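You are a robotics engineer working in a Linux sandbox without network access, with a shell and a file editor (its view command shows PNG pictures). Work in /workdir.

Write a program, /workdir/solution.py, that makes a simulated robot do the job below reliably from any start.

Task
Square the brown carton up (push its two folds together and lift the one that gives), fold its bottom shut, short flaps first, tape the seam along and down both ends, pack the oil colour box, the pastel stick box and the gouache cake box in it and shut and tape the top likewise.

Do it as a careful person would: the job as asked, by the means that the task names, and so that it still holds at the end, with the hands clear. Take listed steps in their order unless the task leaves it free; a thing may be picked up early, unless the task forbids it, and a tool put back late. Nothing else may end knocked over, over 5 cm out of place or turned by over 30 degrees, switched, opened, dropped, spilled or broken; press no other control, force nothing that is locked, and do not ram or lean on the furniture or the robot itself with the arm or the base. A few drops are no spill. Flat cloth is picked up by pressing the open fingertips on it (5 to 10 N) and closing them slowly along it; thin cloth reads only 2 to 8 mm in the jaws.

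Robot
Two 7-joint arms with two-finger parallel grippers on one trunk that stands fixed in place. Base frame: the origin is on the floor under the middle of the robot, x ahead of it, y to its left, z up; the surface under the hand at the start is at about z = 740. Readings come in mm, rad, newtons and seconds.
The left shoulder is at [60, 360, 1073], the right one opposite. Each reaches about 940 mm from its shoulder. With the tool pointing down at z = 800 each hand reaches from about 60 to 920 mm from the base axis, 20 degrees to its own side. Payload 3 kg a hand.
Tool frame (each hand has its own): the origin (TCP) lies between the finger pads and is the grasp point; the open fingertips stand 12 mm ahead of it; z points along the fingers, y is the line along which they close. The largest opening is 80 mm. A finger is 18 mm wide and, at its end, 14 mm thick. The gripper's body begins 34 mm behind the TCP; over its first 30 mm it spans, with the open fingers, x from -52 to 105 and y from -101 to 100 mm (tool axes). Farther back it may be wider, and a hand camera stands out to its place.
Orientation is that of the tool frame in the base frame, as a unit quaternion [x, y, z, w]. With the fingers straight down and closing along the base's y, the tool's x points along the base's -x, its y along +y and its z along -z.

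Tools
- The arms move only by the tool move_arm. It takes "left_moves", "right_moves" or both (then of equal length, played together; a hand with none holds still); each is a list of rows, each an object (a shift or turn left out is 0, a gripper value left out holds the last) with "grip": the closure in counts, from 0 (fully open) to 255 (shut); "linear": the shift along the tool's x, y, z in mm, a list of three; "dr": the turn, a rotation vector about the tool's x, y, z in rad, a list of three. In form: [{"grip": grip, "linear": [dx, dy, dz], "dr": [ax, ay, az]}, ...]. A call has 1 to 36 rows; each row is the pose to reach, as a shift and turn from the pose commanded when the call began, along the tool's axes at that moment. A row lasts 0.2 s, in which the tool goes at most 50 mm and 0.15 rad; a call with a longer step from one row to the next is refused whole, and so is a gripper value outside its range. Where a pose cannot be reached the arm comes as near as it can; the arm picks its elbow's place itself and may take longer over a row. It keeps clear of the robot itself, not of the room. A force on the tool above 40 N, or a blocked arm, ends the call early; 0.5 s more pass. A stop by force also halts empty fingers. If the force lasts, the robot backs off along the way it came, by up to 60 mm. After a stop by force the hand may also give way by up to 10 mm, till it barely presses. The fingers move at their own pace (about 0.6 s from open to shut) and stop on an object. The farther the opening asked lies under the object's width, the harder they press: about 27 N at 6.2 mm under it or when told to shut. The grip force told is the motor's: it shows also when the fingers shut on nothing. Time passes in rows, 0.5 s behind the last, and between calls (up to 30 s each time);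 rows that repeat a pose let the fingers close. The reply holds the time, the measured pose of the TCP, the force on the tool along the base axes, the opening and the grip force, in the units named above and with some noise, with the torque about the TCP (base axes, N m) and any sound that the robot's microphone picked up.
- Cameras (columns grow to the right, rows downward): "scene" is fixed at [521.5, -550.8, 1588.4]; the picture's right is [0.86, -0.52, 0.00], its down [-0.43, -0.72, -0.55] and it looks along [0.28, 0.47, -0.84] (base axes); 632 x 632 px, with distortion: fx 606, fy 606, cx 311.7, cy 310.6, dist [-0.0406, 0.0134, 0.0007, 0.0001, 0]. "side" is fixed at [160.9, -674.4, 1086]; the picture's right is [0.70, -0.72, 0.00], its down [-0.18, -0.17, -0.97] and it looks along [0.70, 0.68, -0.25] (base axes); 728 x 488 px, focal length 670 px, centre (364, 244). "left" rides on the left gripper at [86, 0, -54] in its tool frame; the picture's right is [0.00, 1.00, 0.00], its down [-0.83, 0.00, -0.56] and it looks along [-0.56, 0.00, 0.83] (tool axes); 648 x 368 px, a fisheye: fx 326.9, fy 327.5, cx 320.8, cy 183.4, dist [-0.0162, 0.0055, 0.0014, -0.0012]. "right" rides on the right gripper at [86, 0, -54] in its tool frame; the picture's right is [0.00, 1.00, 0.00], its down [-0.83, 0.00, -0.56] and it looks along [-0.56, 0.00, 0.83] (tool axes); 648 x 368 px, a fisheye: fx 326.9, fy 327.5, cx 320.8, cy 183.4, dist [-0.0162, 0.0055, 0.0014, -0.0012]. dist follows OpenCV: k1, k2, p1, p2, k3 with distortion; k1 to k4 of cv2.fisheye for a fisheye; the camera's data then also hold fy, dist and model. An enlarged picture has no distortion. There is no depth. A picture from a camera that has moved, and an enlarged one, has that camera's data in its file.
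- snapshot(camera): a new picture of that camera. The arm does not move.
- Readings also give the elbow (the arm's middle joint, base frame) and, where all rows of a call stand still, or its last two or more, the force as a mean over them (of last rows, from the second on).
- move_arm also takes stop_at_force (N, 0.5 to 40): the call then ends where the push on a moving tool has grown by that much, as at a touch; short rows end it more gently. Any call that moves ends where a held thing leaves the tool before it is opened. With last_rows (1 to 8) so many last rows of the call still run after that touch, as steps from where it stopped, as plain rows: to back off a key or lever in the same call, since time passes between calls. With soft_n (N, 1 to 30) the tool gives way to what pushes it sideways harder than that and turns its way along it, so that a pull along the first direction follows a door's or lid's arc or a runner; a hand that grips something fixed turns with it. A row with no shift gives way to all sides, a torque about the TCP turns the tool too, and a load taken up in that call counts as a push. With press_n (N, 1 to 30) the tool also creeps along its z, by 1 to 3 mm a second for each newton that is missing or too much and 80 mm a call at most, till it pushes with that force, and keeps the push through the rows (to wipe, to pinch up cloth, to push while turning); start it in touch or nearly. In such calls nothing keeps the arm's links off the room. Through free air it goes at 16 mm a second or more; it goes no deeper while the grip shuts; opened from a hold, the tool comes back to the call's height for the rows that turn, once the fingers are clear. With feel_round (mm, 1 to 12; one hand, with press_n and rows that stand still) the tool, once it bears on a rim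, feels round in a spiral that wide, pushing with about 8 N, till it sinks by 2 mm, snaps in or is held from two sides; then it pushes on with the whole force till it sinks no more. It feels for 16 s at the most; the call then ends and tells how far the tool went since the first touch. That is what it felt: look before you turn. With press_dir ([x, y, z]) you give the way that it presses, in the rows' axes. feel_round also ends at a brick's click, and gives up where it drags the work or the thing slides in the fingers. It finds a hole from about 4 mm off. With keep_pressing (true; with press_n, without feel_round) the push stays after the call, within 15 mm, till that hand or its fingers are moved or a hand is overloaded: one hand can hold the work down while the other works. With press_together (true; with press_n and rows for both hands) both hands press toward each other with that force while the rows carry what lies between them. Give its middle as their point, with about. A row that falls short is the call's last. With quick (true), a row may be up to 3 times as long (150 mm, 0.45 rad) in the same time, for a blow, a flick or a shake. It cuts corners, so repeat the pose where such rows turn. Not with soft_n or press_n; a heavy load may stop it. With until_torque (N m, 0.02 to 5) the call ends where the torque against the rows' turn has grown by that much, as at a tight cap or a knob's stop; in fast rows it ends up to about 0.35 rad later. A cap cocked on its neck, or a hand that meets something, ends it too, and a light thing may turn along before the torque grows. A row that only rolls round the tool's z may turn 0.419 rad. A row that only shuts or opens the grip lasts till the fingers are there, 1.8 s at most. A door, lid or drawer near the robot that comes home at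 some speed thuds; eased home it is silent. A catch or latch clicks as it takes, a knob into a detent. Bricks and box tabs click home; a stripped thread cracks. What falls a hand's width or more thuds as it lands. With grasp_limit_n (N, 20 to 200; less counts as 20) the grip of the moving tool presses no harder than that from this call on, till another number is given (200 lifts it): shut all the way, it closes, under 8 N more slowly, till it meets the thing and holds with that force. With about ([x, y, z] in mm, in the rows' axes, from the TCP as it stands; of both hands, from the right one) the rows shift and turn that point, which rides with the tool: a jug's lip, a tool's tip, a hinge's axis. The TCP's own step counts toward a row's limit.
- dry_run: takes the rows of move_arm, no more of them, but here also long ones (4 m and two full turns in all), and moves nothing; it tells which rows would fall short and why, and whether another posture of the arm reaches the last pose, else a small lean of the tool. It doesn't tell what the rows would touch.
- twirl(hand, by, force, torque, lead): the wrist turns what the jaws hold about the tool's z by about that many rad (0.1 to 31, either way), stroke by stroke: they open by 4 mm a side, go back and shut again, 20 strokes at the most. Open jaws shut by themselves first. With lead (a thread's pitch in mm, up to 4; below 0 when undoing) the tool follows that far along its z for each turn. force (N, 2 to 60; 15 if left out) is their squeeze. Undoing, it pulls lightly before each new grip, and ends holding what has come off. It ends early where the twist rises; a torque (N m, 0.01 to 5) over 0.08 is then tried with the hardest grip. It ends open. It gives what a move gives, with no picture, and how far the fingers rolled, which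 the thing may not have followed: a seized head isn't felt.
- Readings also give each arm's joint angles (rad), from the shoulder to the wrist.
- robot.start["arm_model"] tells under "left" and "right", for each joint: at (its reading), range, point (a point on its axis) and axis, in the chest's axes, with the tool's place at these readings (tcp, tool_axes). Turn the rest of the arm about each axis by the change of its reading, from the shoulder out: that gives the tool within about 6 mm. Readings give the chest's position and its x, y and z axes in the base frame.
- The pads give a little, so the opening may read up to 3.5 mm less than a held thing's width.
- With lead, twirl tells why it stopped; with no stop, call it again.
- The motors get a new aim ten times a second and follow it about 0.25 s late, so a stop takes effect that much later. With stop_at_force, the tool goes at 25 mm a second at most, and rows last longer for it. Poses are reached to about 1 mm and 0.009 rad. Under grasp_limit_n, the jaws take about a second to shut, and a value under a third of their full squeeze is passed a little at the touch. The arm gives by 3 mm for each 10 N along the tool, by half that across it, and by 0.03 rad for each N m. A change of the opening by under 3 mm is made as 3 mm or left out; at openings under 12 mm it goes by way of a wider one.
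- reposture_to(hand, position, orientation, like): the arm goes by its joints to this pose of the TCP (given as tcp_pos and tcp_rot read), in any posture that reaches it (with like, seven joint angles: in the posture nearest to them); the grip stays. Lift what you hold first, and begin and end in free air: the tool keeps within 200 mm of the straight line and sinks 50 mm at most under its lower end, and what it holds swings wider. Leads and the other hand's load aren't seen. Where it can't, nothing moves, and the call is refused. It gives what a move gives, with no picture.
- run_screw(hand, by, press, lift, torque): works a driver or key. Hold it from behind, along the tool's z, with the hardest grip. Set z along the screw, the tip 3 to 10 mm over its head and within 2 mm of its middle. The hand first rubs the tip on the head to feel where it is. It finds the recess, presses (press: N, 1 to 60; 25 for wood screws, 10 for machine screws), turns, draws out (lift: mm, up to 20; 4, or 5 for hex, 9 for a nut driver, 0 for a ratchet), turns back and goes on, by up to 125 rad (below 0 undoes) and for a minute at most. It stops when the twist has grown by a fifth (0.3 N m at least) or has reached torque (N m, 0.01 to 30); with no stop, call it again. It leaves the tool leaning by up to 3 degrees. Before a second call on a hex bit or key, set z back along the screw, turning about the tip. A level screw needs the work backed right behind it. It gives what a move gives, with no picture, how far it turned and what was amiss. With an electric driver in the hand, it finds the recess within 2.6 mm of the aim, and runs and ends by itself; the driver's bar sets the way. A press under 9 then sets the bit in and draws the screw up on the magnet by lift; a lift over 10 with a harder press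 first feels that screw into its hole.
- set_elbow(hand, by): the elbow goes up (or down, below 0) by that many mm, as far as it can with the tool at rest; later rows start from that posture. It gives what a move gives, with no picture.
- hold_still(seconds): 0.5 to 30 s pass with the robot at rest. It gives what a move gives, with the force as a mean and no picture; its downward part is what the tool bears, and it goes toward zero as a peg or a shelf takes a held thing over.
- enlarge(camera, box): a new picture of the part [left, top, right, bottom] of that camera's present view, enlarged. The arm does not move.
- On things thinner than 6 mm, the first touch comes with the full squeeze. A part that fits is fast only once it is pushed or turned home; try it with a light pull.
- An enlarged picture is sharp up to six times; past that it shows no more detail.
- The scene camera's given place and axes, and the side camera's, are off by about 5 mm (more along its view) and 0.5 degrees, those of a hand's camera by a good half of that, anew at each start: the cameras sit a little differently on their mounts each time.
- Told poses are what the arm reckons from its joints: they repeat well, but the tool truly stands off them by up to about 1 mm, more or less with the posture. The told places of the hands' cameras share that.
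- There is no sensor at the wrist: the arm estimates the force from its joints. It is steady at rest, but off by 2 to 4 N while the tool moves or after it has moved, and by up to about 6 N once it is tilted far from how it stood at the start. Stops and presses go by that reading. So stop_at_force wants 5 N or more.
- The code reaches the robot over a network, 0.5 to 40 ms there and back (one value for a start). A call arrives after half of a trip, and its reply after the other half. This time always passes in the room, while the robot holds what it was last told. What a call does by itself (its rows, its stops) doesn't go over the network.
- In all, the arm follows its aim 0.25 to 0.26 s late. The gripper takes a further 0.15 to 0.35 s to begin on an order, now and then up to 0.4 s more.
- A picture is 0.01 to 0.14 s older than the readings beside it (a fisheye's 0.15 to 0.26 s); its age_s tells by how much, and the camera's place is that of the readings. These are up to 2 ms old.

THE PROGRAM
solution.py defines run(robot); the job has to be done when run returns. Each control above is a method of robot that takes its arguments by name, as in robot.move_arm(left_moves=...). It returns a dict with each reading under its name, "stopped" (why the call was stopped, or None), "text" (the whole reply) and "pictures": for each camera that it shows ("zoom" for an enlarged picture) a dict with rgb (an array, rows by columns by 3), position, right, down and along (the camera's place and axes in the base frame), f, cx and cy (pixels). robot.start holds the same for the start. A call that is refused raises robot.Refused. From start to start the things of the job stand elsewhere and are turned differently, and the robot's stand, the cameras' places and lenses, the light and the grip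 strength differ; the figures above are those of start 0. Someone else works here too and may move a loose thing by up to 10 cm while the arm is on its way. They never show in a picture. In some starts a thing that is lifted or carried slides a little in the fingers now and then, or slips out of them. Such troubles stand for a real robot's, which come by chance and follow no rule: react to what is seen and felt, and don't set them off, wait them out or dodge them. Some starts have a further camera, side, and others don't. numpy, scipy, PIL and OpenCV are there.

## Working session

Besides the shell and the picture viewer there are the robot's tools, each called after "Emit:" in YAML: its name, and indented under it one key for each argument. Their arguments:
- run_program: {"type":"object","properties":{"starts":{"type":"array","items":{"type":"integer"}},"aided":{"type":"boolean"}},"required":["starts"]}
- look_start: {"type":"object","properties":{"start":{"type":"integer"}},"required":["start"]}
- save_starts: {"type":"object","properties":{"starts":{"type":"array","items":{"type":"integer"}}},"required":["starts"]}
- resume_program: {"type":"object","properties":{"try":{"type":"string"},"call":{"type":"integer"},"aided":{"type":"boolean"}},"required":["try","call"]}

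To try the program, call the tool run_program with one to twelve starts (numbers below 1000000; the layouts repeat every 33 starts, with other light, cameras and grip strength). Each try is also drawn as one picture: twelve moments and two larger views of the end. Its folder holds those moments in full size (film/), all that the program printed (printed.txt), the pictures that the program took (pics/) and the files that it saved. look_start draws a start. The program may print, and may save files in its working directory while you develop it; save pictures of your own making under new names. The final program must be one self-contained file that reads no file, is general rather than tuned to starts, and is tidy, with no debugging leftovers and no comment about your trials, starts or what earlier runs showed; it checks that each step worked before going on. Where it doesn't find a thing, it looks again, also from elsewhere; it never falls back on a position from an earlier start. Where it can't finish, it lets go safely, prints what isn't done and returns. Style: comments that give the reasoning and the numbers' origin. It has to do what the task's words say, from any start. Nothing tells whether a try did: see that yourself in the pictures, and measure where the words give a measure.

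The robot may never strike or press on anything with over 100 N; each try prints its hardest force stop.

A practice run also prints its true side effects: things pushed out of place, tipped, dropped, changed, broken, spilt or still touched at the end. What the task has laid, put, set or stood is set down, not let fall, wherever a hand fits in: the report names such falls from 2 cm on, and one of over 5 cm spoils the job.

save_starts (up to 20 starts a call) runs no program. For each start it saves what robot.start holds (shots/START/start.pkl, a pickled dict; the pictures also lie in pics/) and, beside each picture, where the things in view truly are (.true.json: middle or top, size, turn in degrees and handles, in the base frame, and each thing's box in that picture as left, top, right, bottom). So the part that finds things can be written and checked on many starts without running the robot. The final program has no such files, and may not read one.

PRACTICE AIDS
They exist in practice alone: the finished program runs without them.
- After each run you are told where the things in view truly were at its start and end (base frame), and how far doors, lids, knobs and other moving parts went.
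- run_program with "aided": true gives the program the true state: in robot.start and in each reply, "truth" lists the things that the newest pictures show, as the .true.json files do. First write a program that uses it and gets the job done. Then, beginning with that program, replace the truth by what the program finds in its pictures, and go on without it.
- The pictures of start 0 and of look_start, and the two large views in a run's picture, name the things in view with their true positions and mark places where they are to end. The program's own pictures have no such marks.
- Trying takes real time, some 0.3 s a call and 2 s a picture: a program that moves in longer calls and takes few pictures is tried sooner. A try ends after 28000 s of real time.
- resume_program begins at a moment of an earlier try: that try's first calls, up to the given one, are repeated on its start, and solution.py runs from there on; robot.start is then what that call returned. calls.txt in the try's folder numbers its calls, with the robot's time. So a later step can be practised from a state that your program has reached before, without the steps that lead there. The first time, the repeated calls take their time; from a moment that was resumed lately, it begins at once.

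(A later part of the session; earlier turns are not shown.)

```bash
cd /workdir && sed -n 1,330p src/c_steps.py
```

```text
# ---------------------------------------------------------------- room on the bench

def outline(place, length, width, spacing=8.0):
    """Points all over a rectangle."""
    x, y = np.meshgrid(*(np.linspace(-s / 2, s / 2, int(s / spacing) + 2) for s in (length, width)))
    return place.origin + np.column_stack([x.ravel(), y.ravel(), 0 * x.ravel()]) @ place.turn.T


def clearance(points, rectangles):
    """The least distance, seen from above, from the points to any (place, length, width)."""
    gaps = [np.linalg.norm(np.maximum(np.abs(place.local(points)[:, :2]) - vec(length, width) / 2, 0), axis=1).min()
            for place, length, width in rectangles]
    return min(gaps, default=1e3)


PACK_LEAN = 22.0       # at this lean the hand, 166 across camera and motor, passes between the spread flaps
PACK_OFFSET = 9.0      # and this far toward its camera from the carton's middle it has equal room on both sides
SHELF = 250.0          # boxes wait left of this y, clear of the flat carton and of the hands that turn it over


class Job:
    """The steps of the task. Each looks before it acts and checks what it did."""

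    def __init__(self, robot):
        self.arms = Arms(robot)
        self.eyes = Eyes(robot, self.arms)
        self.edge = self.left_end = self.flat = self.gun = self.gun_home = self.spot = self.carton = None
        self.boxes = {}

    def survey(self):
        self.edge, self.left_end, self.flat, self.gun, self.boxes = self.eyes.survey()
        # The carton is to stand near the front edge, away from the instruction card, but not so near the robot that
        # the gun's arm is cramped; a little turned, which brings its far end nearer the right shoulder.
        self.spot = Place(vec(max(self.edge + 126, 625), -75, 0), -6.0)

    # ------------------------------------------------------------ boxes

    def obstacles(self, but):
        things = [(place, *BOXES[name][:2]) for name, place in self.boxes.items() if name != but]
        return things + ([(self.flat, *FLAT_SIZE)] if self.flat else [])

    def box_grasp(self, name, lean, offsets):
        """The left hand's grasp across a box with most room for the fingers: (position, yaw, room), or None."""
        box, (_, width, _) = self.boxes[name], BOXES[name]
        best = None
        for yaw in (box.yaw, box.yaw + 180):
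            joint = wrap(yaw - bearing(box.origin - SHOULDER['left']), -45)
            for offset in offsets:
                hand = Place(Place(box.origin, yaw).at(-offset, 0, -3), yaw)     # pads on the upper 15 mm of the box
                if not -198 < joint < 108 or not all(
                        in_reach('left', hand.at(0, 0, z), pointing_down(yaw, lean)) for z in (0, 100)):
                    continue
                fingers = np.vstack([outline(Place(hand.at(0, s * (width / 2 + 19), 0), yaw), 22, 20) for s in (-1, 1)])
                room = clearance(fingers, self.obstacles(name))
                score = min(room, 8) - 0.1 * abs(offset) - 0.005 * abs(joint + 90)
                if best is None or score > best[0]:
                    best = (score, hand.origin, yaw, room)
        return best and best[1:]

    def any_grasp(self, name):
        for lean in (0.0, PACK_LEAN):
            grasp = self.box_grasp(name, lean, (0, 12, -12, 24, -24))
            if grasp and grasp[2] > 2:
                return lean, (0, 12, -12, 24, -24)
        return None

    def pick(self, name, lean, offsets):
        """Lifts a box with the left hand. Tells how the hand's yaw and place relate to the box; None if it failed."""
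        arms, (_, width, _) = self.arms, BOXES[name]
        for _ in range(4):
            grasp = self.box_grasp(name, lean, offsets)
            if not grasp:
                return None
            position, yaw, _ = grasp
            arms.travel('left', position + 100 * UP, yaw, lean, opening=width + 20)
            expected, self.boxes[name] = self.boxes[name], self.eyes.box(name, self.boxes[name])
            if np.linalg.norm(self.boxes[name].origin - expected.origin) < 15:
                break
        grasp = self.box_grasp(name, lean, offsets)
        if not grasp or grasp[2] < 1:
            return None
        position, yaw, _ = grasp
        arms.trim('left')
        arms.travel('left', position + 32 * UP, yaw, lean)
        if not arms.go('left', (position, None), step=10, until_force=10):
            arms.grip('left', 0, limit=20)           # the gentlest grip there is
            if width - 5.5 < arms.opening('left') < width + 2:
                arms.holding['left'] = True
                with suppress(Slipped):
                    arms.go('left', (position + 45 * UP, None), step=15)
                    return Place(self.boxes[name].origin, yaw).local(position)
            arms.grip('left', width + 20)
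        arms.go('left', (position + 100 * UP, None))
        self.boxes[name] = self.eyes.box(name, self.boxes[name])
        return None

    def release(self, name, position):
        """Lowers the held box the last bit, gently in case it sits lower in the fingers than thought, and lets go."""
        self.arms.go('left', (position, None), step=5, until_force=7)
        self.arms.holding['left'] = False
        self.arms.grip('left', BOXES[name][1] + 14)

    def shelf_place(self, name):
        """The nearest place on the left that leaves room round the box for the open fingers."""
        length, width, height = BOXES[name]
        gap = self.left_end + 10          # the next bench, which is as high, begins 20 from this one
        places = [Place(vec(x, y, TABLE + height), 0.0) for y in np.arange(SHELF + 5, SHELF + 300, 10)
                  for x in np.arange(self.edge + 85, 795, 20) if abs(y - gap) > width / 2 + 2]
        return next(p for p in places if clearance(outline(p, length - 20, width + 60), self.obstacles(name)) > 22)

    def is_shelved(self, name):
        box = self.boxes[name]
        grasp = self.box_grasp(name, PACK_LEAN, (PACK_OFFSET,))
        return outline(box, *BOXES[name][:2])[:, 1].min() > SHELF - 35 and grasp and grasp[2] > 5

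    def shelve(self, name, lean, offsets):
        held = self.pick(name, lean, offsets)
        if held is None:
            return
        target = self.shelf_place(name)
        yaw = 180.0 if lean or wrap(self.arms.yaw('left') + 90, 45) < 0 else 0.0
        position = Place(target.origin, yaw).at(*held)
        try:
            self.arms.travel('left', position + 45 * UP, yaw, lean)
            self.arms.go('left', (position + 12 * UP, None), step=20)
            self.release(name, position)
            self.boxes[name] = target
        except Slipped:
            self.boxes[name] = Place(self.arms.pose('left')[0] * vec(1, 1, 0) + target.origin[2] * UP, 0.0)
        self.arms.go('left', (self.arms.aim['left'][0] * vec(1, 1, 0) + 870 * UP, None), opening=80)
        self.boxes[name] = self.eyes.box(name, self.boxes[name])

    def draw_nearer(self, name):
        """Slides a box that cannot be grasped toward the left shoulder, or out of a jam, under a leaning fingertip."""
        arms, box, lean = self.arms, self.boxes[name], 40.0

        def pose(hand, point, heading):
            rotation = pointing_down(heading + 180, lean)
            return point - TIP * rotation[:, 2] + FINGER * rotation[:, 0], rotation

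        def plan():
            others, options = self.obstacles(name), []
            for hand in HANDS:
                heading = bearing(box.origin - SHOULDER[hand])
                if not in_reach(hand, *pose(hand, box.origin, heading)):
                    continue
                start_gap = min(clearance(outline(box, *BOXES[name][:2]), others), 6)
                for direction in range(0, 360, 15):
                    for distance in range(15, 200, 15):
                        end = Place(Place(box.origin, direction).at(distance, 0), box.yaw)
                        points = outline(end, *BOXES[name][:2])
                        gap = clearance(points, others)
                        if (gap < max(start_gap, 1) or not in_reach(hand, *pose(hand, end.origin, heading))
                                or points[:, 0].min() < self.edge + 15 or end.origin[0] > box.origin[0] + 5):
                            break
                        far = np.linalg.norm((end.origin - SHOULDER['left'])[:2])
                        options.append((max(far, 745) - 2 * min(gap, 45) + 0.05 * distance + 20 * (hand == 'right'),
                                        hand, heading, end))
            if not options:
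                raise Trouble(f'the {name} can be neither grasped nor slid')
            return min(options, key=lambda option: option[0])[1:]

        hand, heading, _ = plan()
        arms.park('left' if hand == 'right' else 'right')
        above = Place(box.origin, heading).at(-70, 0, 110)
        arms.travel(hand, above, heading + 180, 20, opening=80)
        box = self.boxes[name] = self.eyes.box(name, box, hand)
        planned, heading, end = plan()
        if planned == hand:
            arms.travel(hand, pose(hand, box.origin + 25 * UP, heading)[0], heading + 180, lean, opening=2)
            arms.trim(hand)
            # 3.5 mm give about 8 N: the fingers' friction is twice the bench's, so the box follows.
            arms.go(hand, pose(hand, box.origin + 6 * UP, heading), step=8)
            arms.go(hand, pose(hand, box.origin - 3.5 * UP, heading), step=2.5)
            arms.go(hand, pose(hand, end.origin - 3.5 * UP, heading), step=15)
            arms.go(hand, pose(hand, end.origin + 30 * UP, heading), step=20)
            arms.travel(hand, Place(end.origin, heading).at(-70, 0, 110), heading + 180, 20, opening=80)
            self.boxes[name] = self.eyes.box(name, end, hand)
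        if hand == 'right':
            arms.park('right')

    def clear_bench(self):
        """Puts the boxes aside: the carton needs their room, and some lie too far off to be taken as packing needs."""
        for _ in range(14):
            waiting = sorted((name for name in self.boxes if not self.is_shelved(name)),
                             key=lambda name: np.linalg.norm(self.boxes[name].origin - SHOULDER['left']))
            if not waiting:
                return self.arms.park('left')
            ready = [name for name in waiting if self.any_grasp(name)]
            if ready:
                self.shelve(ready[0], *self.any_grasp(ready[0]))
            else:
                self.draw_nearer(waiting[0])
        raise Trouble('the boxes could not be put aside')

    # ------------------------------------------------------------ from flat to standing

    def lay_out_flat(self):
        """Slides the flat carton under the right hand's fingertips to where each hand has one fold before it."""
        arms = self.arms
        target = Place(vec(max(self.edge + 115, 660), -12, TABLE), 0.0)
        for _ in range(8):
            self.flat = flat = self.eyes.flat(self.flat)
            turn = wrap(target.yaw - flat.yaw)
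            if np.linalg.norm(flat.origin - target.origin) < 18 and abs(turn) < 4:
                return
            turn = np.clip(1.25 * turn, -120, 120)     # it lags behind the fingers' turn by about a quarter
            yaw = 20 - turn / 2
            arms.travel('right', flat.at(0, 0, 60), yaw, opening=80)
            arms.trim('right')
            press = (12.4 + TIP - 6) * UP             # 6 mm into its top layer are about 14 N
            arms.go('right', (flat.origin + press + 10 * UP, None), step=12)
            arms.go('right', (flat.origin + press, None), step=2)
            # Its corners swing 222 out, so a large turn is made near the front edge, away from the instruction card.
            pivot = target.origin if abs(turn) < 25 else vec(self.edge + 125, target.origin[1], TABLE)
            arms.go('right', (pivot + press, None), (None, pointing_down(yaw + turn / 2)),
                    (None, pointing_down(yaw + turn)), (target.origin + press, None), step=20, turn=5)
            arms.shift('right', 60 * UP)
            self.flat = target
        raise Trouble('the flat carton could not be slid into place')

    def square_up(self, squeeze):
        """Pushes the folds together, lifts the one that gives, and opens the sleeve past square.

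        A crease springs back to about half of its largest bend, so the sleeve is opened far past 90. For that it
        rests on its lower middle crease as a diamond; its two lower walls rise by `left` and `right` degrees.
        """
        arms = self.arms
        crease = Place(self.flat.at(0, (WIDTH - LENGTH) / 2, 3.5), self.flat.yaw)

        def finger(hand, left, right, press, above=0.0):
            folds = {'left': LENGTH * vec(0, *cos_sin(left)), 'right': WIDTH * vec(0, *cos_sin(180 - right))}
            inward = unit(folds['right'] - folds['left']) * OUTWARD[hand]
            # Past 40 degrees the hand leans out, or its body would meet the upper wall that rises beside it.
            lean = max(0, (right if hand == 'left' else left) - 40)
            rotation = pointing_down(-90 * OUTWARD[hand], -lean)
            on_side = rotation @ vec(FINGER + 3, 0, -9.5 if hand == 'left' else -6)    # the fold bulges by 3
            return crease.pose(folds[hand] + on_side + press * inward + above * UP, rotation)

        def level(angle, press):
            cos, sin = cos_sin(angle)
            left = np.degrees(np.arctan2(WIDTH * sin, LENGTH + WIDTH * cos))
            return left, angle - left, press

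        for hand in HANDS:       # both fingers of a hand stand within the 88 mm that the walls are high
            arms.travel(hand, finger(hand, 0, 1, -14, 70)[0], crease.yaw - 90 * OUTWARD[hand], opening=37)
        arms.trim(*HANDS)
        arms.both(finger, (0, 1, -14, 20))
        arms.both(finger, (0, 1, -14), step=8)
        arms.both(finger, (0, 1, squeeze), step=5)
        arms.both(finger, (2.5, 1, squeeze), (5, 2, squeeze), step=4)
        arms.both(finger, (8, 6, 14), level(40, 6), step=10)
        opened = (arms.force('left') - arms.force('right')) @ crease.turn[:, 1] / 2 < 14
        if opened:
            arms.both(finger, level(60, 4), level(90, 3), level(105, 2), level(120, 2), level(131, 2), step=10)
            # Ease it down on its long wall while its spring still holds it between the fingers.
            arms.both(finger, (36, 80, 2), (28, 72, 2), (19, 67, 2), (10, 64, 2), step=10, turn=4)
            arms.both(finger, (9, 64, -12), (9, 64, -35, 10), (9, 64, -45, 50), step=10)
        else:
            arms.both(finger, (3, 2, 3), (0, 1, -14), (0, 1, -14, 70), step=10)
        arms.park(*HANDS)
        return opened and Place(crease.at(0, LENGTH / 2, -3.5), crease.yaw)

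    def stand_up(self, sleeve, angle):
        """Takes the lying sleeve by its upper bottom flap and stands it bottom up, with the seam away from the robot."""
        arms = self.arms
        cos, sin = cos_sin(angle)
        level = rot('y', -90) @ pointing_down(90)           # pointing away from the robot, closing up and down
        depth = 26.0
        grasp = vec(-WALL / 2 - FLAP + depth, -WIDTH * cos, WIDTH * sin + 5)
        arms.travel('right', sleeve.at(-110, -120, 260), 90, opening=50)
        arms.go('right', sleeve.pose(grasp + vec(-65, -100, 70), rot('y', -45) @ pointing_down(90)),
                sleeve.pose(grasp + vec(-60, 0, 0), level))
        arms.go('right', sleeve.pose(grasp, level), step=20)
        arms.grip('right', 0, limit=20)
        if not 1.5 < arms.opening('right') < 6:
            raise Trouble('the flap was missed')
        arms.holding['right'] = True
        # It is still 17 out of square. The first short flap will square it, which turns it by that and shifts it.
        place = Place(self.spot.at(-6, -20), self.spot.yaw + 15)
        foot = place.at(-21, -SIDE + 3, RIM_INVERTED + FLAP - depth)
        arms.go('right', sleeve.pose(grasp + 80 * UP, level), step=30)
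        arms.go('right', (vec(foot[0] - 30, 30, 1020), rot('y', -45) @ pointing_down(90)),
                (vec(foot[0] + 15, -20, 1015), pointing_down(90)), (foot + 35 * UP, pointing_down(place.yaw)), step=35, turn=6)
        arms.go('right', (foot - 8 * UP, None), step=5, until_force=7)
        arms.holding['right'] = False
        arms.grip('right', 34)
        arms.shift('right', 80 * UP)
        return Standing(place.at(0, 0, RIM_INVERTED), place.yaw, -17.0)

    # ------------------------------------------------------------ shutting an end

    def look(self, flaps=None, hands=HANDS):
        """Measures the standing carton anew; flaps are the angles that they should have by now."""
        if flaps is not None:
            self.carton.flaps = vec(*flaps)
        self.carton = self.eyes.standing(self.carton, hands)
        return self.carton

    def make_way(self, for_hand):
        other = 'right' if for_hand == 'left' else 'left'
        self.arms.go(other, (self.carton.at(-50, OUTWARD[other] * 260, 200), None))

    def crease_short_flap(self, hand):
        """Bends the near (left hand) or far (right hand) short flap in to 120, so that it stays at about 60.

        The empty carton slides under half a newton, so the fingertips bear down on the flap's edge as they lead it.
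        The hand works 33 off the middle, where a long flap passes between its body and its camera.
        """
        arms, carton, side = self.arms, self.carton, OUTWARD[hand]
        index = 0 if hand == 'left' else 1
        across = rot('z', carton.skew)
        hinge = vec(-side * END, 0, -SHORT_DROP) + across @ vec(0, side * 33, 0)
        rotation = pointing_down(-90 * side)

        def on_edge(angle, above=0.0):
            cos, sin = cos_sin(angle)
            press = np.interp(angle, (20, 45), (3, 0))
            point = across @ vec(side * (FLAP * sin - CARD / 2 * cos - 4), 0, FLAP * cos + CARD / 2 * sin)
            return carton.pose(hinge + point + (TIP - press + above) * UP, rotation)

        begin = carton.flaps[index]
        if begin < 30:
            self.make_way(hand)
            arms.travel(hand, on_edge(begin, 35)[0], carton.yaw - 90 * side, opening=2)
            arms.trim(hand)
            arms.go(hand, on_edge(begin, 8), step=20)
            arms.go(hand, *(on_edge(a) for a in np.linspace(begin, 90, 13)), step=8)
```

```bash
cd /workdir && sed -n 330,665p src/c_steps.py
```

```text
            arms.go(hand, *(on_edge(a) for a in np.linspace(begin, 90, 13)), step=8)
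            arms.go(hand, *(on_edge(a, 4) for a in (75, 60, 45)), on_edge(45, 80), step=20)
            flaps = carton.flaps.copy()
            flaps[index] = 45
            carton.origin = carton.at(0, -1.5 * carton.skew)
            carton.yaw, carton.skew = carton.yaw + carton.skew, 0.2 * carton.skew
            carton = self.look(flaps)
        # A second stroke, on its face, bends it further. Deeper, the camera's stalk would meet the long flap.
        def on_face(angle, above=0.0):
            cos, sin = cos_sin(min(angle, 90))
            inward = 54 * sin - CARD / 2 * cos - 14        # the shut fingers are 28 thick; their inner edge leads
            below = 27 * cos_sin(max(angle - 90, 0))[1]    # and past 90 their outer one, 27 from the hinge
            return carton.pose(vec(-side * (END - inward), side * 33, -SHORT_DROP)
                               + (54 * cos + CARD / 2 * sin - below + TIP + above) * UP, rotation)

        begin = carton.flaps[index]
        self.make_way(hand)
        arms.travel(hand, on_face(begin, 60)[0], carton.yaw - 90 * side, opening=2)
        arms.trim(hand)
        arms.go(hand, on_face(begin, 10))
        arms.go(hand, *(on_face(a) for a in (*np.linspace(begin, 90, 5), 128)), step=8)
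        arms.go(hand, on_face(90), on_face(70, 3), on_face(55, 10), on_face(55, 90), step=25)
        flaps = carton.flaps.copy()
        flaps[index] = 60
        self.look(flaps)

    def centre(self):
        """Takes the long flaps between both open hands, which sets them upright, and slides the carton to its spot."""
        arms, carton = self.arms, self.carton
        spot = Place(self.spot.origin + carton.origin[2] * UP, self.spot.yaw)

        def pusher(hand, place, out, height=60.0):
            rotation = pointing_down(-90 * OUTWARD[hand], -25)
            corner = vec(0, OUTWARD[hand] * (SIDE + CARD / 2 + out), height)
            return place.pose(corner - TIP * rotation[:, 2] + FINGER * rotation[:, 0], rotation)

        clear = 22 - 65 * np.sin(np.radians(min(carton.flaps[2:].min(), 0)))
        arms.travel_together({hand: (pusher(hand, carton, clear, 130)[0], carton.yaw - 90 * OUTWARD[hand], -25)
                              for hand in HANDS}, opening=80)
        arms.trim(*HANDS)
        arms.both(pusher, (carton, clear))
        # The flaps come to bear on the short flaps' edges: about 2 degrees in if those stand, 6 if they are creased.
        squeeze = -11.0 if carton.flaps[:2].min() > 45 else -8.0
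        arms.both(pusher, (carton, 0), (carton, squeeze), step=6)
        arms.both(pusher, (spot, squeeze), step=12, turn=2)
        arms.both(pusher, (spot, 15), step=8)
        arms.both(pusher, (spot, 40, 130))
        self.carton = Standing(spot.origin, spot.yaw, carton.skew, carton.flaps)
        self.look([*carton.flaps[:2], 0, 0])

    @staticmethod
    def long_edge(hand, angle, press):
        """The middle of a long flap's free edge as the flap swings in, or a point `press` mm into it."""
        cos, sin = cos_sin(angle)
        reach = FLAP + 1 - press
        return vec(0, OUTWARD[hand] * (SIDE - reach * sin + CARD / 2 * cos), reach * cos + CARD / 2 * sin)

    def fold_long_flaps(self):
        """Folds the long flaps over the short ones, and leaves the left hand pressing on the near end of the seam.

        They jam on the short flaps' edges unless those lie flat, so the left hand holds both of those down at first.
        Their creases take 0.45 N m, so they too are led by their edges, under about 12 N.
        """
        arms, carton = self.arms, self.carton
        slanted = pointing_down(90, -42)

        def right(angle, press):
            point = self.long_edge('right', angle, press) + vec(70, 0, 0)
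            return carton.pose(point - TIP * slanted[:, 2] + np.interp(angle, (40, 90), (-2, 7)) * slanted[:, 0], slanted)

        # The left hand leans 30 toward the robot, out of the gun's way.
        leaning = pointing_down(0, -30)

        def left(angle, press):
            point = self.long_edge('left', angle, press) + vec(-92, -3, 0)
            return carton.pose(point - TIP * leaning[:, 2] - FINGER * leaning[:, 0], leaning)

        def arc(begin, end):
            angles = np.linspace(begin, end, int((end - begin) / 8) + 2)
            return [(a, np.interp(a, (24, 60), (4.5, 0))) for a in angles]

        between = (FLAP * cos_sin(carton.flaps[0])[1] - FLAP * cos_sin(carton.flaps[1])[1]) / 2
        self.make_way('left')
        arms.travel('left', carton.at(between, 33, 120), carton.yaw - 90, opening=80)
        arms.trim('left')
        arms.go('left', (carton.at(between, 33, 62), None))
        arms.go('left', (carton.at(between, 33, 35), None), (carton.at(0, 33, 9), None), step=12)
        arms.travel('right', right(carton.flaps[2], -60)[0], carton.yaw + 90, -42, opening=2)
        arms.trim('right')
        arms.go('right', right(carton.flaps[2], -10))
        arms.go('right', *(right(*a) for a in arc(carton.flaps[2], 40)), step=6)
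        arms.go('left', (carton.at(0, 36, 60), None), (carton.at(-20, 40, 110), None),
                carton.pose(vec(-60, 120, 150), pointing_down(-45)))
        arms.go('right', *(right(*a) for a in arc(40, 88)), step=8)
        arms.go('left', left(carton.flaps[3], -50), opening=2)
        arms.trim('left')
        arms.go('left', left(carton.flaps[3], -10))
        arms.go('left', *(left(*a) for a in arc(carton.flaps[3], 72)), step=7)
        # By now the left fingertips reach over the seam. The right ones, which are in the flap's way, can leave.
        arms.go('right', *(right(a, 0) for a in (78, 68)), step=8)
        arms.shift('right', -120 * arms.aim['right'][1][:, 2])
        arms.go('left', *(left(*a) for a in arc(72, 90)), step=7)
        arms.shift('left', -6 * UP)
        self.look([90, 90, 90, 90], ['right'])

    # ------------------------------------------------------------ taping

    def take_gun(self):
        """Lifts the gun off the bench. Where it lay before it was first touched is where it will be put back."""
        arms = self.arms
        for _ in range(6):
            arms.travel('right', self.gun.at(*GUN_GRIP) + 190 * UP, self.gun.yaw, opening=60)
            expected, self.gun = self.gun, self.eyes.gun(self.gun)
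            if np.linalg.norm(self.gun.origin - expected.origin) > 25 or abs(wrap(self.gun.yaw - expected.yaw)) > 15:
                continue
            self.gun_home = self.gun_home or self.gun
            grasp = self.gun.at(*GUN_GRIP)
            arms.travel('right', grasp + 45 * UP, self.gun.yaw)
            arms.trim('right')
            if not arms.go('right', (grasp, pointing_down(self.gun.yaw)), step=10, until_force=20):
                arms.grip('right', 0)       # the roller is 200 from the fingers: they need all their force
                if 18 < arms.opening('right') < 26:
                    arms.holding['right'] = True
                    with suppress(Slipped):
                        return arms.go('right', (grasp + 40 * UP, None), step=15)
                arms.grip('right', 60)
            arms.go('right', (grasp + 110 * UP, None))
        raise Trouble('the tape gun could not be picked up')

    def lose_gun(self):
        """After a slip: the gun is looked for below where it left the hand."""
        self.gun = Place(self.arms.aim['right'][0] * vec(1, 1, 0) + GUN_LEVEL * UP, self.gun.yaw)
        self.arms.park('right')
        self.gun = self.eyes.gun(self.gun)

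    def return_gun(self):
        arms, home = self.arms, self.gun_home
        grasp = home.at(*GUN_GRIP)
        way = [(vec(520, -330, 1040), rot('x', 45) @ DOWN), (grasp + 130 * UP, pointing_down(home.yaw))]
        for _ in range(4):
            try:
                if not arms.holding['right']:
                    self.lose_gun()
                    if np.linalg.norm(self.gun.origin - home.origin) < 25 and abs(wrap(self.gun.yaw - home.yaw)) < 12:
                        break
                    self.take_gun()
                    way = arms.swing('right', grasp + 40 * UP, home.yaw)
                arms.go('right', *way, (grasp + 30 * UP, None))
                arms.go('right', (grasp, None), step=5, until_force=8)
                arms.holding['right'] = False
                arms.grip('right', 60)
                arms.shift('right', 150 * UP)
                self.gun = home
                break
            except Slipped:
                continue
        self.gun_home = None

    def tape(self):
        """Draws the gun up the far wall, along the seam and down the near wall, and tips it onto its blade.

        The tape takes hold from about 5 N on, so the roller is given twice that. It is lifted round the two edges,
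        on which it would jam; the tape spans those few millimetres by itself.
        """
        arms, carton = self.arms, self.carton
        wall, top, tail = END + CARD / 2, CARD / 2, 60.0
        lever = GUN_ROLLER - GUN_GRIP

        def gun_at(x, z, pitch, y=-3.0):
            turn = rot('y', pitch) @ rot('x', 90)
            return carton.pose(vec(x, y, z) - turn @ lever, turn @ DOWN)

        def give(pitch, load):
            """The arm gives 0.3 mm/N, and through the gun's long lever 1.16 mm/N more across that lever."""
            across = vec(*cos_sin(pitch + 9.8)[::-1])
            return 0.3 * load + 1.16 * across * (across @ load)

        def rolling(x, z, normal, pitch, push=10.0, drag=3.0):
            """The roller pressed on the point (x, z), whose normal stands `normal` degrees up from +x."""
            cos, sin = cos_sin(normal)
            load = push * vec(cos, sin) + drag * vec(sin, -cos)
            return gun_at(*(vec(x, z) + ROLLER_RADIUS * vec(cos, sin) - give(pitch, load)), pitch)

        def bear_on(x, z, normal, pitch):
            """Presses until the push is felt to be right, in case the gun sits in the fingers otherwise than thought."""
            nonlocal lever
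            cos, sin = cos_sin(normal)
            for _ in range(4):
                arms.go('right', rolling(x, z, normal, pitch, drag=0), step=5)
                missing = 10 - (arms.force('right') - unloaded) @ carton.turn @ vec(cos, 0, sin)
                if abs(missing) < 2.5:
                    return
                deeper = np.clip(0.8 * missing * give(pitch, vec(cos, sin)) @ vec(cos, sin), -6, 8)
                lever = lever + deeper * vec(cos, 0, sin) @ rot('y', pitch) @ rot('x', 90)

        def pin(x, y, z, lean):
            rotation = pointing_down(-90, -lean)
            return carton.pose(vec(x, y, z) - TIP * rotation[:, 2] - FINGER * rotation[:, 0], rotation)

        for _ in range(4):
            self.take_gun()
            with suppress(Slipped):
                arms.shift('right', 70 * UP, step=25)
                arms.go('right', gun_at(160, 60, 30, -250), gun_at(150, 40, 85, -100), gun_at(145, 20, 85), step=35, turn=7)
                break
            self.lose_gun()
        else:
            raise Trouble('the tape gun keeps slipping')
        arms.go('right', gun_at(140, 3 - tail, 85), step=25)
        unloaded = arms.force('right')
        bear_on(wall, 3 - tail, 0, 85)
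        arms.go('right', rolling(wall, -5, 0, 85), gun_at(wall + 5, 4, 85), gun_at(wall + 9, 17, 85),
                gun_at(wall - 8, 19, 85), step=6)
        bear_on(wall - 8, top, 90, 85)
        arms.go('right', rolling(-20, top, 90, 85), step=8)
        # The tape holds the flaps now. The left hand clears the seam and pins the carton down beside it.
        arms.shift('left', vec(-10, 0, 30))
        arms.go('left', carton.pose(vec(-110, 130, 90), rot('x', -25) @ pointing_down(-45)), pin(0, 110, 60, 45),
                pin(0, 56, 12, 45))
        arms.go('left', pin(0, 56, -3, 45), step=6)
        # Laid flatter, the gun reaches down the near wall with its handle clear of the carton.
        arms.go('right', *(rolling(-20 - 8 * i, top, 90, 85 - 5 * i) for i in range(1, 11)), step=25)
        # From the middle, with both fingertips and about 18 N, the left hand can hold the carton against the roller.
        arms.go('left', pin(0, 56, 20, 45), pin(45, 0, 15, 8), opening=80)
        arms.go('left', pin(45, 0, -7, 8), step=6)
        arms.go('right', rolling(-wall, top, 90, 35), gun_at(-wall - 28, 10, 35), gun_at(-wall - 24, -9, 35), step=6)
        bear_on(-wall, -9, 180, 35)
        arms.go('right', rolling(-wall, -tail, 180, 35, 12), step=6)
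        arms.heard = ''
        for pitch in (44, 48, 52, 56, 60):
            arms.go('right', rolling(-wall, -tail, 180, pitch, 8, 0), step=8, turn=2.3)
            if 'snap' in arms.heard:
                break
        arms.go('right', gun_at(-150, -tail, 42), step=15)
        arms.go('left', pin(45, 0, 30, 8), pin(0, 200, 120, 8))
        arms.go('right', gun_at(-150, 40, 52), step=25)

    def shut_and_tape(self):
        for hand in ('right', 'left'):
            self.crease_short_flap(hand)
        self.centre()
        self.fold_long_flaps()
        self.tape()
        self.arms.park('left')
        self.return_gun()
        self.look()

    # ------------------------------------------------------------ turning over and packing

    def turn_over(self):
        """Squeezes the long walls between both open hands and rolls the carton end over end."""
        arms, carton = self.arms, self.carton
        before = 849.0
        after = RIM_INVERTED + CARD / 2 + TABLE - before

        def palm(hand, place, height, roll, slope, out):
            side = OUTWARD[hand]
            # Camera below at first, above in the end; the wrist slopes up either way, to keep the arm off the bench.
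            rotation = rot('y', roll) @ pointing_down(-90 * side, -90) @ rot('y', slope if roll < 90 else -slope)
            point = vec(0, side * (SIDE + CARD / 2 + out + FINGER * cos_sin(slope)[1]), height - place.origin[2])
            return place.pose(point - TIP * rotation[:, 2], rotation)

        arms.travel_together({hand: (carton.at(0, OUTWARD[hand] * 190, 60), carton.yaw - 90 * OUTWARD[hand], -45)
                              for hand in HANDS}, opening=80)
        arms.both(palm, (carton, before + 40, 0, 20, 60), (carton, before, 0, 10, 15))
        arms.trim(*HANDS)
        squeeze = -4.0                 # about 10 N from each side, ten times the carton's weight
        arms.both(palm, (carton, before, 0, 10, squeeze), step=4)
        # Its corners swing 156 from the fingers' line.
        arms.both(palm, (carton, 915, 0, 0, squeeze), step=15, turn=4)
        arms.both(palm, (carton, 915, 90, 0, squeeze), (carton, 915, 180, 0, squeeze), turn=6)
        arms.both(palm, (self.spot, 860, 180, 10, squeeze), step=15, turn=3)
        arms.both(palm, (self.spot, after + 10, 180, 10, squeeze), step=15)
        arms.both(palm, (self.spot, after - 3, 180, 10, squeeze), step=4)
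        arms.both(palm, (self.spot, after, 180, 10, 25), step=8)
        arms.both(palm, (self.spot, 960, 180, 10, 90), (self.spot, 1020, 91, 0, 110), (self.spot, 1020, 0, 50, 110))
        self.carton = Standing(self.spot.origin + RIM_UPRIGHT * UP, self.spot.yaw)
        self.look()

    def spread_long_flaps(self):
        """Bends both long flaps out to 52 at once, so that they stay out at over 20 and let a hand in."""
        arms, carton = self.arms, self.carton

        def spreader(hand, y, z):
            rotation = pointing_down(-90 * OUTWARD[hand], -10)
            return carton.pose(vec(0, OUTWARD[hand] * y, z) - TIP * rotation[:, 2] - FINGER * rotation[:, 0], rotation)

        arms.travel_together({hand: (spreader(hand, 64, 110)[0], carton.yaw - 90 * OUTWARD[hand], -10)
                              for hand in HANDS}, opening=80)
        arms.both(spreader, (64, 55), step=20)
        arms.both(spreader, (75, 55), (100, 48), (122, 33), step=8)
        arms.both(spreader, (100, 48), (75, 60), (75, 110), (150, 170))
        self.look([0, 0, -23, -23])

    def put_in(self, name, floor):
        """Carries a box low to beside the carton, then up, over the flap and down onto the pile."""
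        arms, carton, height = self.arms, self.carton, BOXES[name][2]
        arms.park(*HANDS)
        arms.travel('left', vec(650, 250, 1000), -110, PACK_LEAN)
        held = self.pick(name, PACK_LEAN, (PACK_OFFSET,))
        if held is None:
            return False
        yaw, level = carton.yaw - 90, vec(1, 1, 0)
        middle, beside = carton.at(0, PACK_OFFSET) * level, carton.at(0, 215) * level
        # The hand cannot go below 779 without touching the walls: the lowest box is let go 8 mm short.
        position = middle + max(779, floor + height + held[2]) * UP
        try:
            arms.travel('left', beside + arms.aim['left'][0][2] * UP, yaw, PACK_LEAN)
            arms.go('left', (beside + 950 * UP, None), (middle + 950 * UP, None), step=35)
            arms.trim('left')
            arms.go('left', (position + 15 * UP, pointing_down(yaw, PACK_LEAN)), step=15)
            self.release(name, position)
        except Slipped:
            self.boxes[name] = Place(arms.aim['left'][0] * level + (TABLE + height) * UP, yaw)
        arms.go('left', (arms.aim['left'][0] * level + 980 * UP, None), step=25)
        box = self.eyes.packed(name, carton, floor)
        if box and np.abs(carton.local(box.origin)[:2]).max() < 70:
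            return True
        self.boxes[name] = self.eyes.box(name, self.boxes[name])
        return False

    def pack(self):
        """Piles the boxes across the carton's middle: there the hand fits in, and the short flaps swing past them."""
        floor = TABLE + CARD
        for name, (_, _, height) in BOXES.items():
            for _ in range(5):
                if not self.is_shelved(name):
                    self.clear_bench()
                if self.put_in(name, floor):
                    break
            else:
                raise Trouble(f'the {name} could not be packed')
            del self.boxes[name]
            floor += height
            self.look()
        self.centre()
```

```bash
cd /workdir && cat src/b_eyes.py src/y_run.py src/z_dev.py dev/m
```

```text
class Eyes:
    """Takes the hands' cameras to where they see well, and finds things in their pictures."""
    BENCH = (vec(720, -50), (300, 720))       # middle and reach of all that the arms can get at

    def __init__(self, robot, arms):
        self.robot, self.arms = robot, arms
        self.cameras = {hand: Camera() for hand in HANDS}

    def shoot(self, *hands):
        self.arms.rest()                      # a picture is up to 0.26 s old, and the arm lags by as much
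        return [View(self.robot.snapshot(camera=hand)['pictures'][hand], self.arms.opening(hand), self.cameras[hand])
                for hand in hands]

    def overview(self, hands=HANDS, shift=0.0):
        """Three views of the bench for each hand, from above the tallest thing on it and turned three ways."""
        arms, views = self.arms, []
        arms.move({hand: [(arms.aim[hand][0] * vec(1, 1, 0) + 1120 * UP, None)] for hand in hands})
        for x, y, z, yaw in ((520, 170, 1100, 55), (470, 320, 1180, 0), (640, 170, 1080, -90)):
            arms.travel_together({hand: (vec(x + shift, -90 + OUTWARD[hand] * y, z + abs(shift)), OUTWARD[hand] * yaw, 0)
                                  for hand in hands}, opening=80)
            views += self.shoot(*hands)
        arms.park(*hands)
        return views

    def survey(self):
        """The bench's front edge and left end, the flat carton, the gun and the boxes."""
        for shift in (0, 40, -40):
            views = self.overview(shift=shift)
            for camera in self.cameras.values():
                camera.cast = learn_cast([view for view in views if view.camera is camera])
            flat, gun = find_flat(views), find_gun(views, *self.BENCH)
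            boxes = {name: find_box(views, name, *self.BENCH) for name in BOXES}
            if flat is not None and gun and all(boxes.values()):
                calibrate(views, flat, gun, boxes)
                return *find_rims(views), self.middle_of(flat), gun, boxes
        raise Trouble('not all things were found on the bench')

    def search(self, what, hand, find):
        """Looks from where the hand is, then from 120 higher, then all over the bench."""
        found = find(self.shoot(hand), False)
        if found is None:
            self.arms.shift(hand, vec(-40, 0, 120), opening=80)
            found = find(self.shoot(hand), False)
        for shift in (0, 40):
            if found is None:
                found = find(self.overview([hand], shift), True)
        if found is None:
            raise Trouble(f'the {what} is not to be seen')
        return found

    def box(self, name, guess, hand='left'):
        return self.search(name, hand, lambda views, anywhere: find_box(
            views, name, *(self.BENCH if anywhere else (guess.origin, (220, 220)))))

    def gun(self, guess):
        return self.search('tape gun', 'right', lambda views, anywhere: find_gun(
            views, *(self.BENCH if anywhere else (guess.origin, (320, 320)))))

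    @staticmethod
    def middle_of(flat):
        return Place(as_place(flat, TABLE).at(0, -WIDTH / 2), flat[2])

    def flat(self, guess):
        self.arms.travel('right', guess.origin + vec(-130, 0, 340), 0, opening=80)
        return self.middle_of(self.search('flat carton', 'right', lambda views, _: find_flat(views)))

    def hover(self, place, height, hands=HANDS, shift=0.0):
        """From the two sides, and with the cameras outward, each hand sees the whole carton and not the other hand."""
        self.arms.travel_together({hand: (place.at(shift - 50, OUTWARD[hand] * 140) * vec(1, 1, 0) + height * UP,
                                          place.yaw - 90 * OUTWARD[hand], 0) for hand in hands}, opening=80)
        return self.shoot(*hands)

    def lying(self, guess):
        """The sleeve's lower wall, and the angle to which it is open."""
        views = self.hover(Place(guess.at(0, 30), guess.yaw), 1120)
        values = find_sleeve(views, np.r_[as_values(guess), 70])
        return as_place(values, TABLE), values[3]

    def standing(self, guess, hands=HANDS):
        for higher, shift in ((0, 0), (40, 20), (60, -30)):
            views = self.hover(guess, guess.origin[2] + 255 + higher, hands, shift)
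            carton, score = find_standing(views, guess)
            if score > 0.45 and np.linalg.norm(carton.origin - guess.origin) < 60:
                return carton
            if score > 0.45:
                guess = carton
        raise Trouble('the carton does not stand as it should')

    def taped(self, carton):
        """Whether tape lies all along the seam and 45 down both ends, seen by the right hand from each end."""
        seam = [(x, CARD / 2) for x in range(-100, 101, 20)]
        along, tails = np.zeros(len(seam), bool), []
        for end, x, yaw in ((-1, -140, 0), (1, 125, 180)):
            self.arms.travel('right', carton.at(x, 0, 110), carton.yaw + yaw, opening=80)
            view, = self.shoot('right')
            along |= shows_tape(view, carton, seam)
            tails += [*shows_tape(view, carton, [(end * (END + CARD / 2), -z) for z in (15, 30, 45)])]
        return along.all() and all(tails)

    def packed(self, name, carton, floor):
        """Where the box lies in the carton, seen by the left hand as it comes up out of it; None if it is not there."""
        return find_box(self.shoot('left'), name, carton.origin, (160, 160), floor)

STOP = None
def run(robot):
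    job = Job(robot); arms = job.arms
    def square():
        job.sleeve = job.square_up(19)
        if not job.sleeve: print('second squeeze'); job.lay_out_flat(); job.sleeve = job.square_up(22.5)
        job.flat = None
    def stand():
        for _ in range(3):
            s, a = job.eyes.lying(job.sleeve); arms.park(*HANDS)
            with suppress(Slipped): job.carton = job.stand_up(s, a); break
            print('carton slipped'); arms.grip('right', 50); arms.shift('right', -60 * arms.aim['right'][1][:, 2]); arms.park('right')
        job.look()
    def shorts():
        for h in ('right', 'left'): job.crease_short_flap(h)
    def back():
        arms.park('left'); job.return_gun(); job.look(); arms.park('left'); print('taped', job.eyes.taped(job.carton)); arms.park('right')
    close = [('shorts', shorts), ('centre', job.centre), ('longs', job.fold_long_flaps), ('tape', job.tape), ('back', back)]
    stages = [('survey', job.survey), ('clear', job.clear_bench), ('lay', job.lay_out_flat), ('square', square), ('stand', stand)] + close + \
             [('flip', job.turn_over), ('spread', job.spread_long_flaps), ('pack', job.pack)] + [(n + '2', f) for n, f in close]
    names = [n for n, _ in stages]; done = restore(job)
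    if done in ('centre', 'shorts', 'stand', 'square'): arms.grip('left', 80)
    try:
        for n, f in stages[names.index(done) + 1 if done else 0:]:
            f(); keep(job, n)
            if n == STOP: break
    except Exception:
        note(traceback.format_exc()); print(n, repr(sys.exc_info()[1])[:150])


# ================= dev only
import json, os, pickle, sys, traceback
np.set_printoptions(precision=1, suppress=True, linewidth=200)
def things(r):
    t = r.get('truth') or []
    return {x['name']: x for x in (t if isinstance(t, list) else t['things'])}
def brief(T):
    c = T.get('brown carton', {}); g = lambda n: T.get('brown carton ' + n, {}).get('now', np.nan)
    return (f"C{np.array(c.get('centre', [0]), int)} y{c.get('yaw')} t{c.get('tilt')} phi{g('right wall'):.0f} b " + ' '.join(f"{g(w + ' bottom flap'):.0f}" for w in ('right', 'left', 'back', 'front'))
            + ' t ' + ' '.join(f"{g(w + ' top flap'):.0f}" for w in ('right', 'left', 'back', 'front')))
_call0 = Arms._call
def _call(self, method, **a):
    _call0(self, method, **a)
    f = sys._getframe(1)
    while f.f_back and not isinstance(f.f_locals.get('self'), (Job, Eyes)): f = f.f_back
    hs = [h for h in HANDS if h + '_moves' in a or a.get('hand') == h] or HANDS
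    extra = [l[:140] for l in self.last['text'].split('\n') if not l.startswith(('t:', 'left_', 'left j', 'right_', 'right j', 'chest', 'stops so'))]
    qs = lambda h: min(min(q - lo, hi - q) for q, lo, hi in zip(np.degrees(self.last[h + '_joint angles']), (-166, -101, -166, 4, -166, -35, -211), (166, 101, 166, 176, 166, 181, 121)))
    with open('log.txt', 'a') as o:
        print(f"{self.last['t']:.1f} {f.f_code.co_name}:{f.f_lineno}", *[f"{h[0].upper()}{self.pose(h)[0]}F{self.force(h)}o{self.opening(h):.0f}m{qs(h):.0f}" for h in hs], brief(things(self.last)) if 'truth' in self.last else '', *extra, *[np.degrees(self.last[h + '_joint angles']).astype(int) for h in hs if qs(h) < 15], file=o)
Arms._call = _call
def keep(job, stage):
    st = {k: v for k, v in job.__dict__.items() if k not in ('arms', 'eyes')}
    st = dict(stage=stage, t=job.arms.last['t'], job=plain(st), aim=dict(job.arms.aim), holding=dict(job.arms.holding), eyes={h: dict(c.__dict__) for h, c in job.eyes.cameras.items()},
              pos=[job.arms.pose(h)[0] for h in HANDS])
    with open('states.pkl' if 'mock' in os.getcwd() else '/workdir/tmp/states.pkl', 'ab') as o: o.write(pickle.dumps(st))
    note(f"== {stage} at t={st['t']:.1f}")
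def plain(x):
    if isinstance(x, Place): return ('@', type(x).__name__, dict(x.__dict__))
    if isinstance(x, dict): return {k: plain(v) for k, v in x.items()}
    return x
def unplain(x):
    if isinstance(x, tuple) and len(x) == 3 and isinstance(x[0], str) and x[0] == '@': return globals()[x[1]](**x[2])
    if isinstance(x, dict): return {k: unplain(v) for k, v in x.items()}
    return x
def restore(job):
    if job.arms.last['t'] < 1: return None
    best = None
    with open('/workdir/tmp/states.pkl', 'rb') as f:
        while True:
            try: st = pickle.load(f)
            except EOFError: break
            d = abs(st['t'] - job.arms.last['t']) * .3 + sum(np.linalg.norm(p - job.arms.pose(h)[0]) for p, h in zip(st['pos'], HANDS))
            if best is None or d <= best[0] + .05: best = (d, st)
    st = best[1]; print('restored', st['stage'], 'mismatch', round(best[0], 1))
    job.__dict__.update(unplain(st['job'])); job.arms.aim = st['aim']; job.arms.holding = st['holding']; job.eyes.cameras.update({h: Camera(**d) for h, d in st['eyes'].items()})
    return st['stage']
#EDGES=[550,450,450,450,500,450,550,450,500,550,500,500,450,500,550,450,500,500,450,550,450,500,500,500,550,500,550,450,500,450,550,500,450]
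def note(*a):
    with open('log.txt', 'a') as o: print('  #', *a, file=o)

class Spy:
    """logs pictures and compares what Eyes find with the truth (if aided)"""
    def __init__(self, robot, arms): self.r = robot; self.arms = arms; self.pics = []; self.T = {}; self.n = 0
    def __getattr__(self, k): return getattr(self.r, k)
    def snapshot(self, camera):
        r = self.r.snapshot(camera=camera); self.T.update(things(r)); self.pics.append({**r['pictures'][camera], 'hand': camera, 'opening': self.arms.opening(camera)}); return r
def true_standing(T):
    P = lambda n: vec(*T['brown carton' + n]['centre'])
    f, k = P(''), P(' back wall'); c = (f + k) / 2; es = (f - k) * np.sign((f - k)[1])
    yaw = wrap(T['brown carton']['yaw'], 0, 180); end = 'bottom' if c[2] > 830 else 'top'
    out = Standing(vec(c[0], c[1], 0), yaw, wrap(bearing(es) - 90 - yaw), np.full(4, np.nan))
    for w in ('right', 'left', 'back', 'front'):
        t = T.get(f'brown carton {w} {end} flap')
        if t: p = out.local(vec(*t['pivot'])); out.flaps[int(p[0] > 0) if w in ('right', 'left') else 2 + int(p[1] > 0)] = t['now']
    return out
def sv(c): return np.r_[c.origin[:2], c.yaw, c.skew, c.flaps]
def spied(kind):
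    f0 = getattr(Eyes, kind)
    def f(self, *a):
        if not isinstance(self.robot, Spy): self.robot = Spy(self.robot, self.arms)
        s = self.robot; s.pics, s.T = [], {}; out = 'failed'
        try:
            out = f0(self, *a); return out
        finally:
            s.n += 1; os.makedirs('obs', exist_ok=True); T = s.T
            g = next((x for x in a if isinstance(x, Place)), None)
            pickle.dump(dict(kind=kind, pics=s.pics, truth=T, guess=plain(g), args=[plain(x) for x in a], cams={h: dict(c.__dict__) for h, c in self.cameras.items()}), open(f'obs/{s.n:03d}_{kind}.pkl', 'wb'))
            tv = lambda n: vec(*T[n]['centre'][:2], T[n]['yaw']); val = out; err = ''
            try:
                if kind == 'survey': val = (out[:2], [c.mount for c in self.cameras.values()]); err = [as_values(out[2]) - as_values(self.middle_of(tv('brown carton') + (0, 0, 90)))] + [wrap(as_values(b) - tv(n), 0, 180) for n, b in out[4].items()]
                elif kind in ('box', 'packed'): val = (a[0][:3], as_values(out)); err = wrap(val[1] - tv(a[0]), 0, 180)
                elif kind == 'gun': val = as_values(out); err = val - tv('red tape gun')
                elif kind == 'flat': val = as_values(out); err = val - as_values(self.middle_of(tv('brown carton') + (0, 0, 90)))
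                elif kind == 'lying': val = np.r_[as_values(out[0]), out[1]]; err = val[:3] - tv('brown carton') - (0, 0, 90)
                elif kind == 'standing': val = sv(out); err = val - sv(true_standing(T))
            except Exception: pass
            note(f'{s.n} {kind}[{len(s.pics)}]', val, 'ERR', err)
    setattr(Eyes, kind, f)
for _k in ('survey', 'box', 'gun', 'flat', 'lying', 'standing', 'taped', 'packed'): spied(_k)
#!/bin/bash
# m [stop stage] [experiment file] : aided build
cd /workdir/src; cat a_base.py b_sight.py b_eyes.py c_steps.py z_dev.py y_run.py ${2:+../$2} | sed "s/^STOP = None/STOP = '${1:-}'/" > ../solution.py; python3 -m py_compile ../solution.py
```

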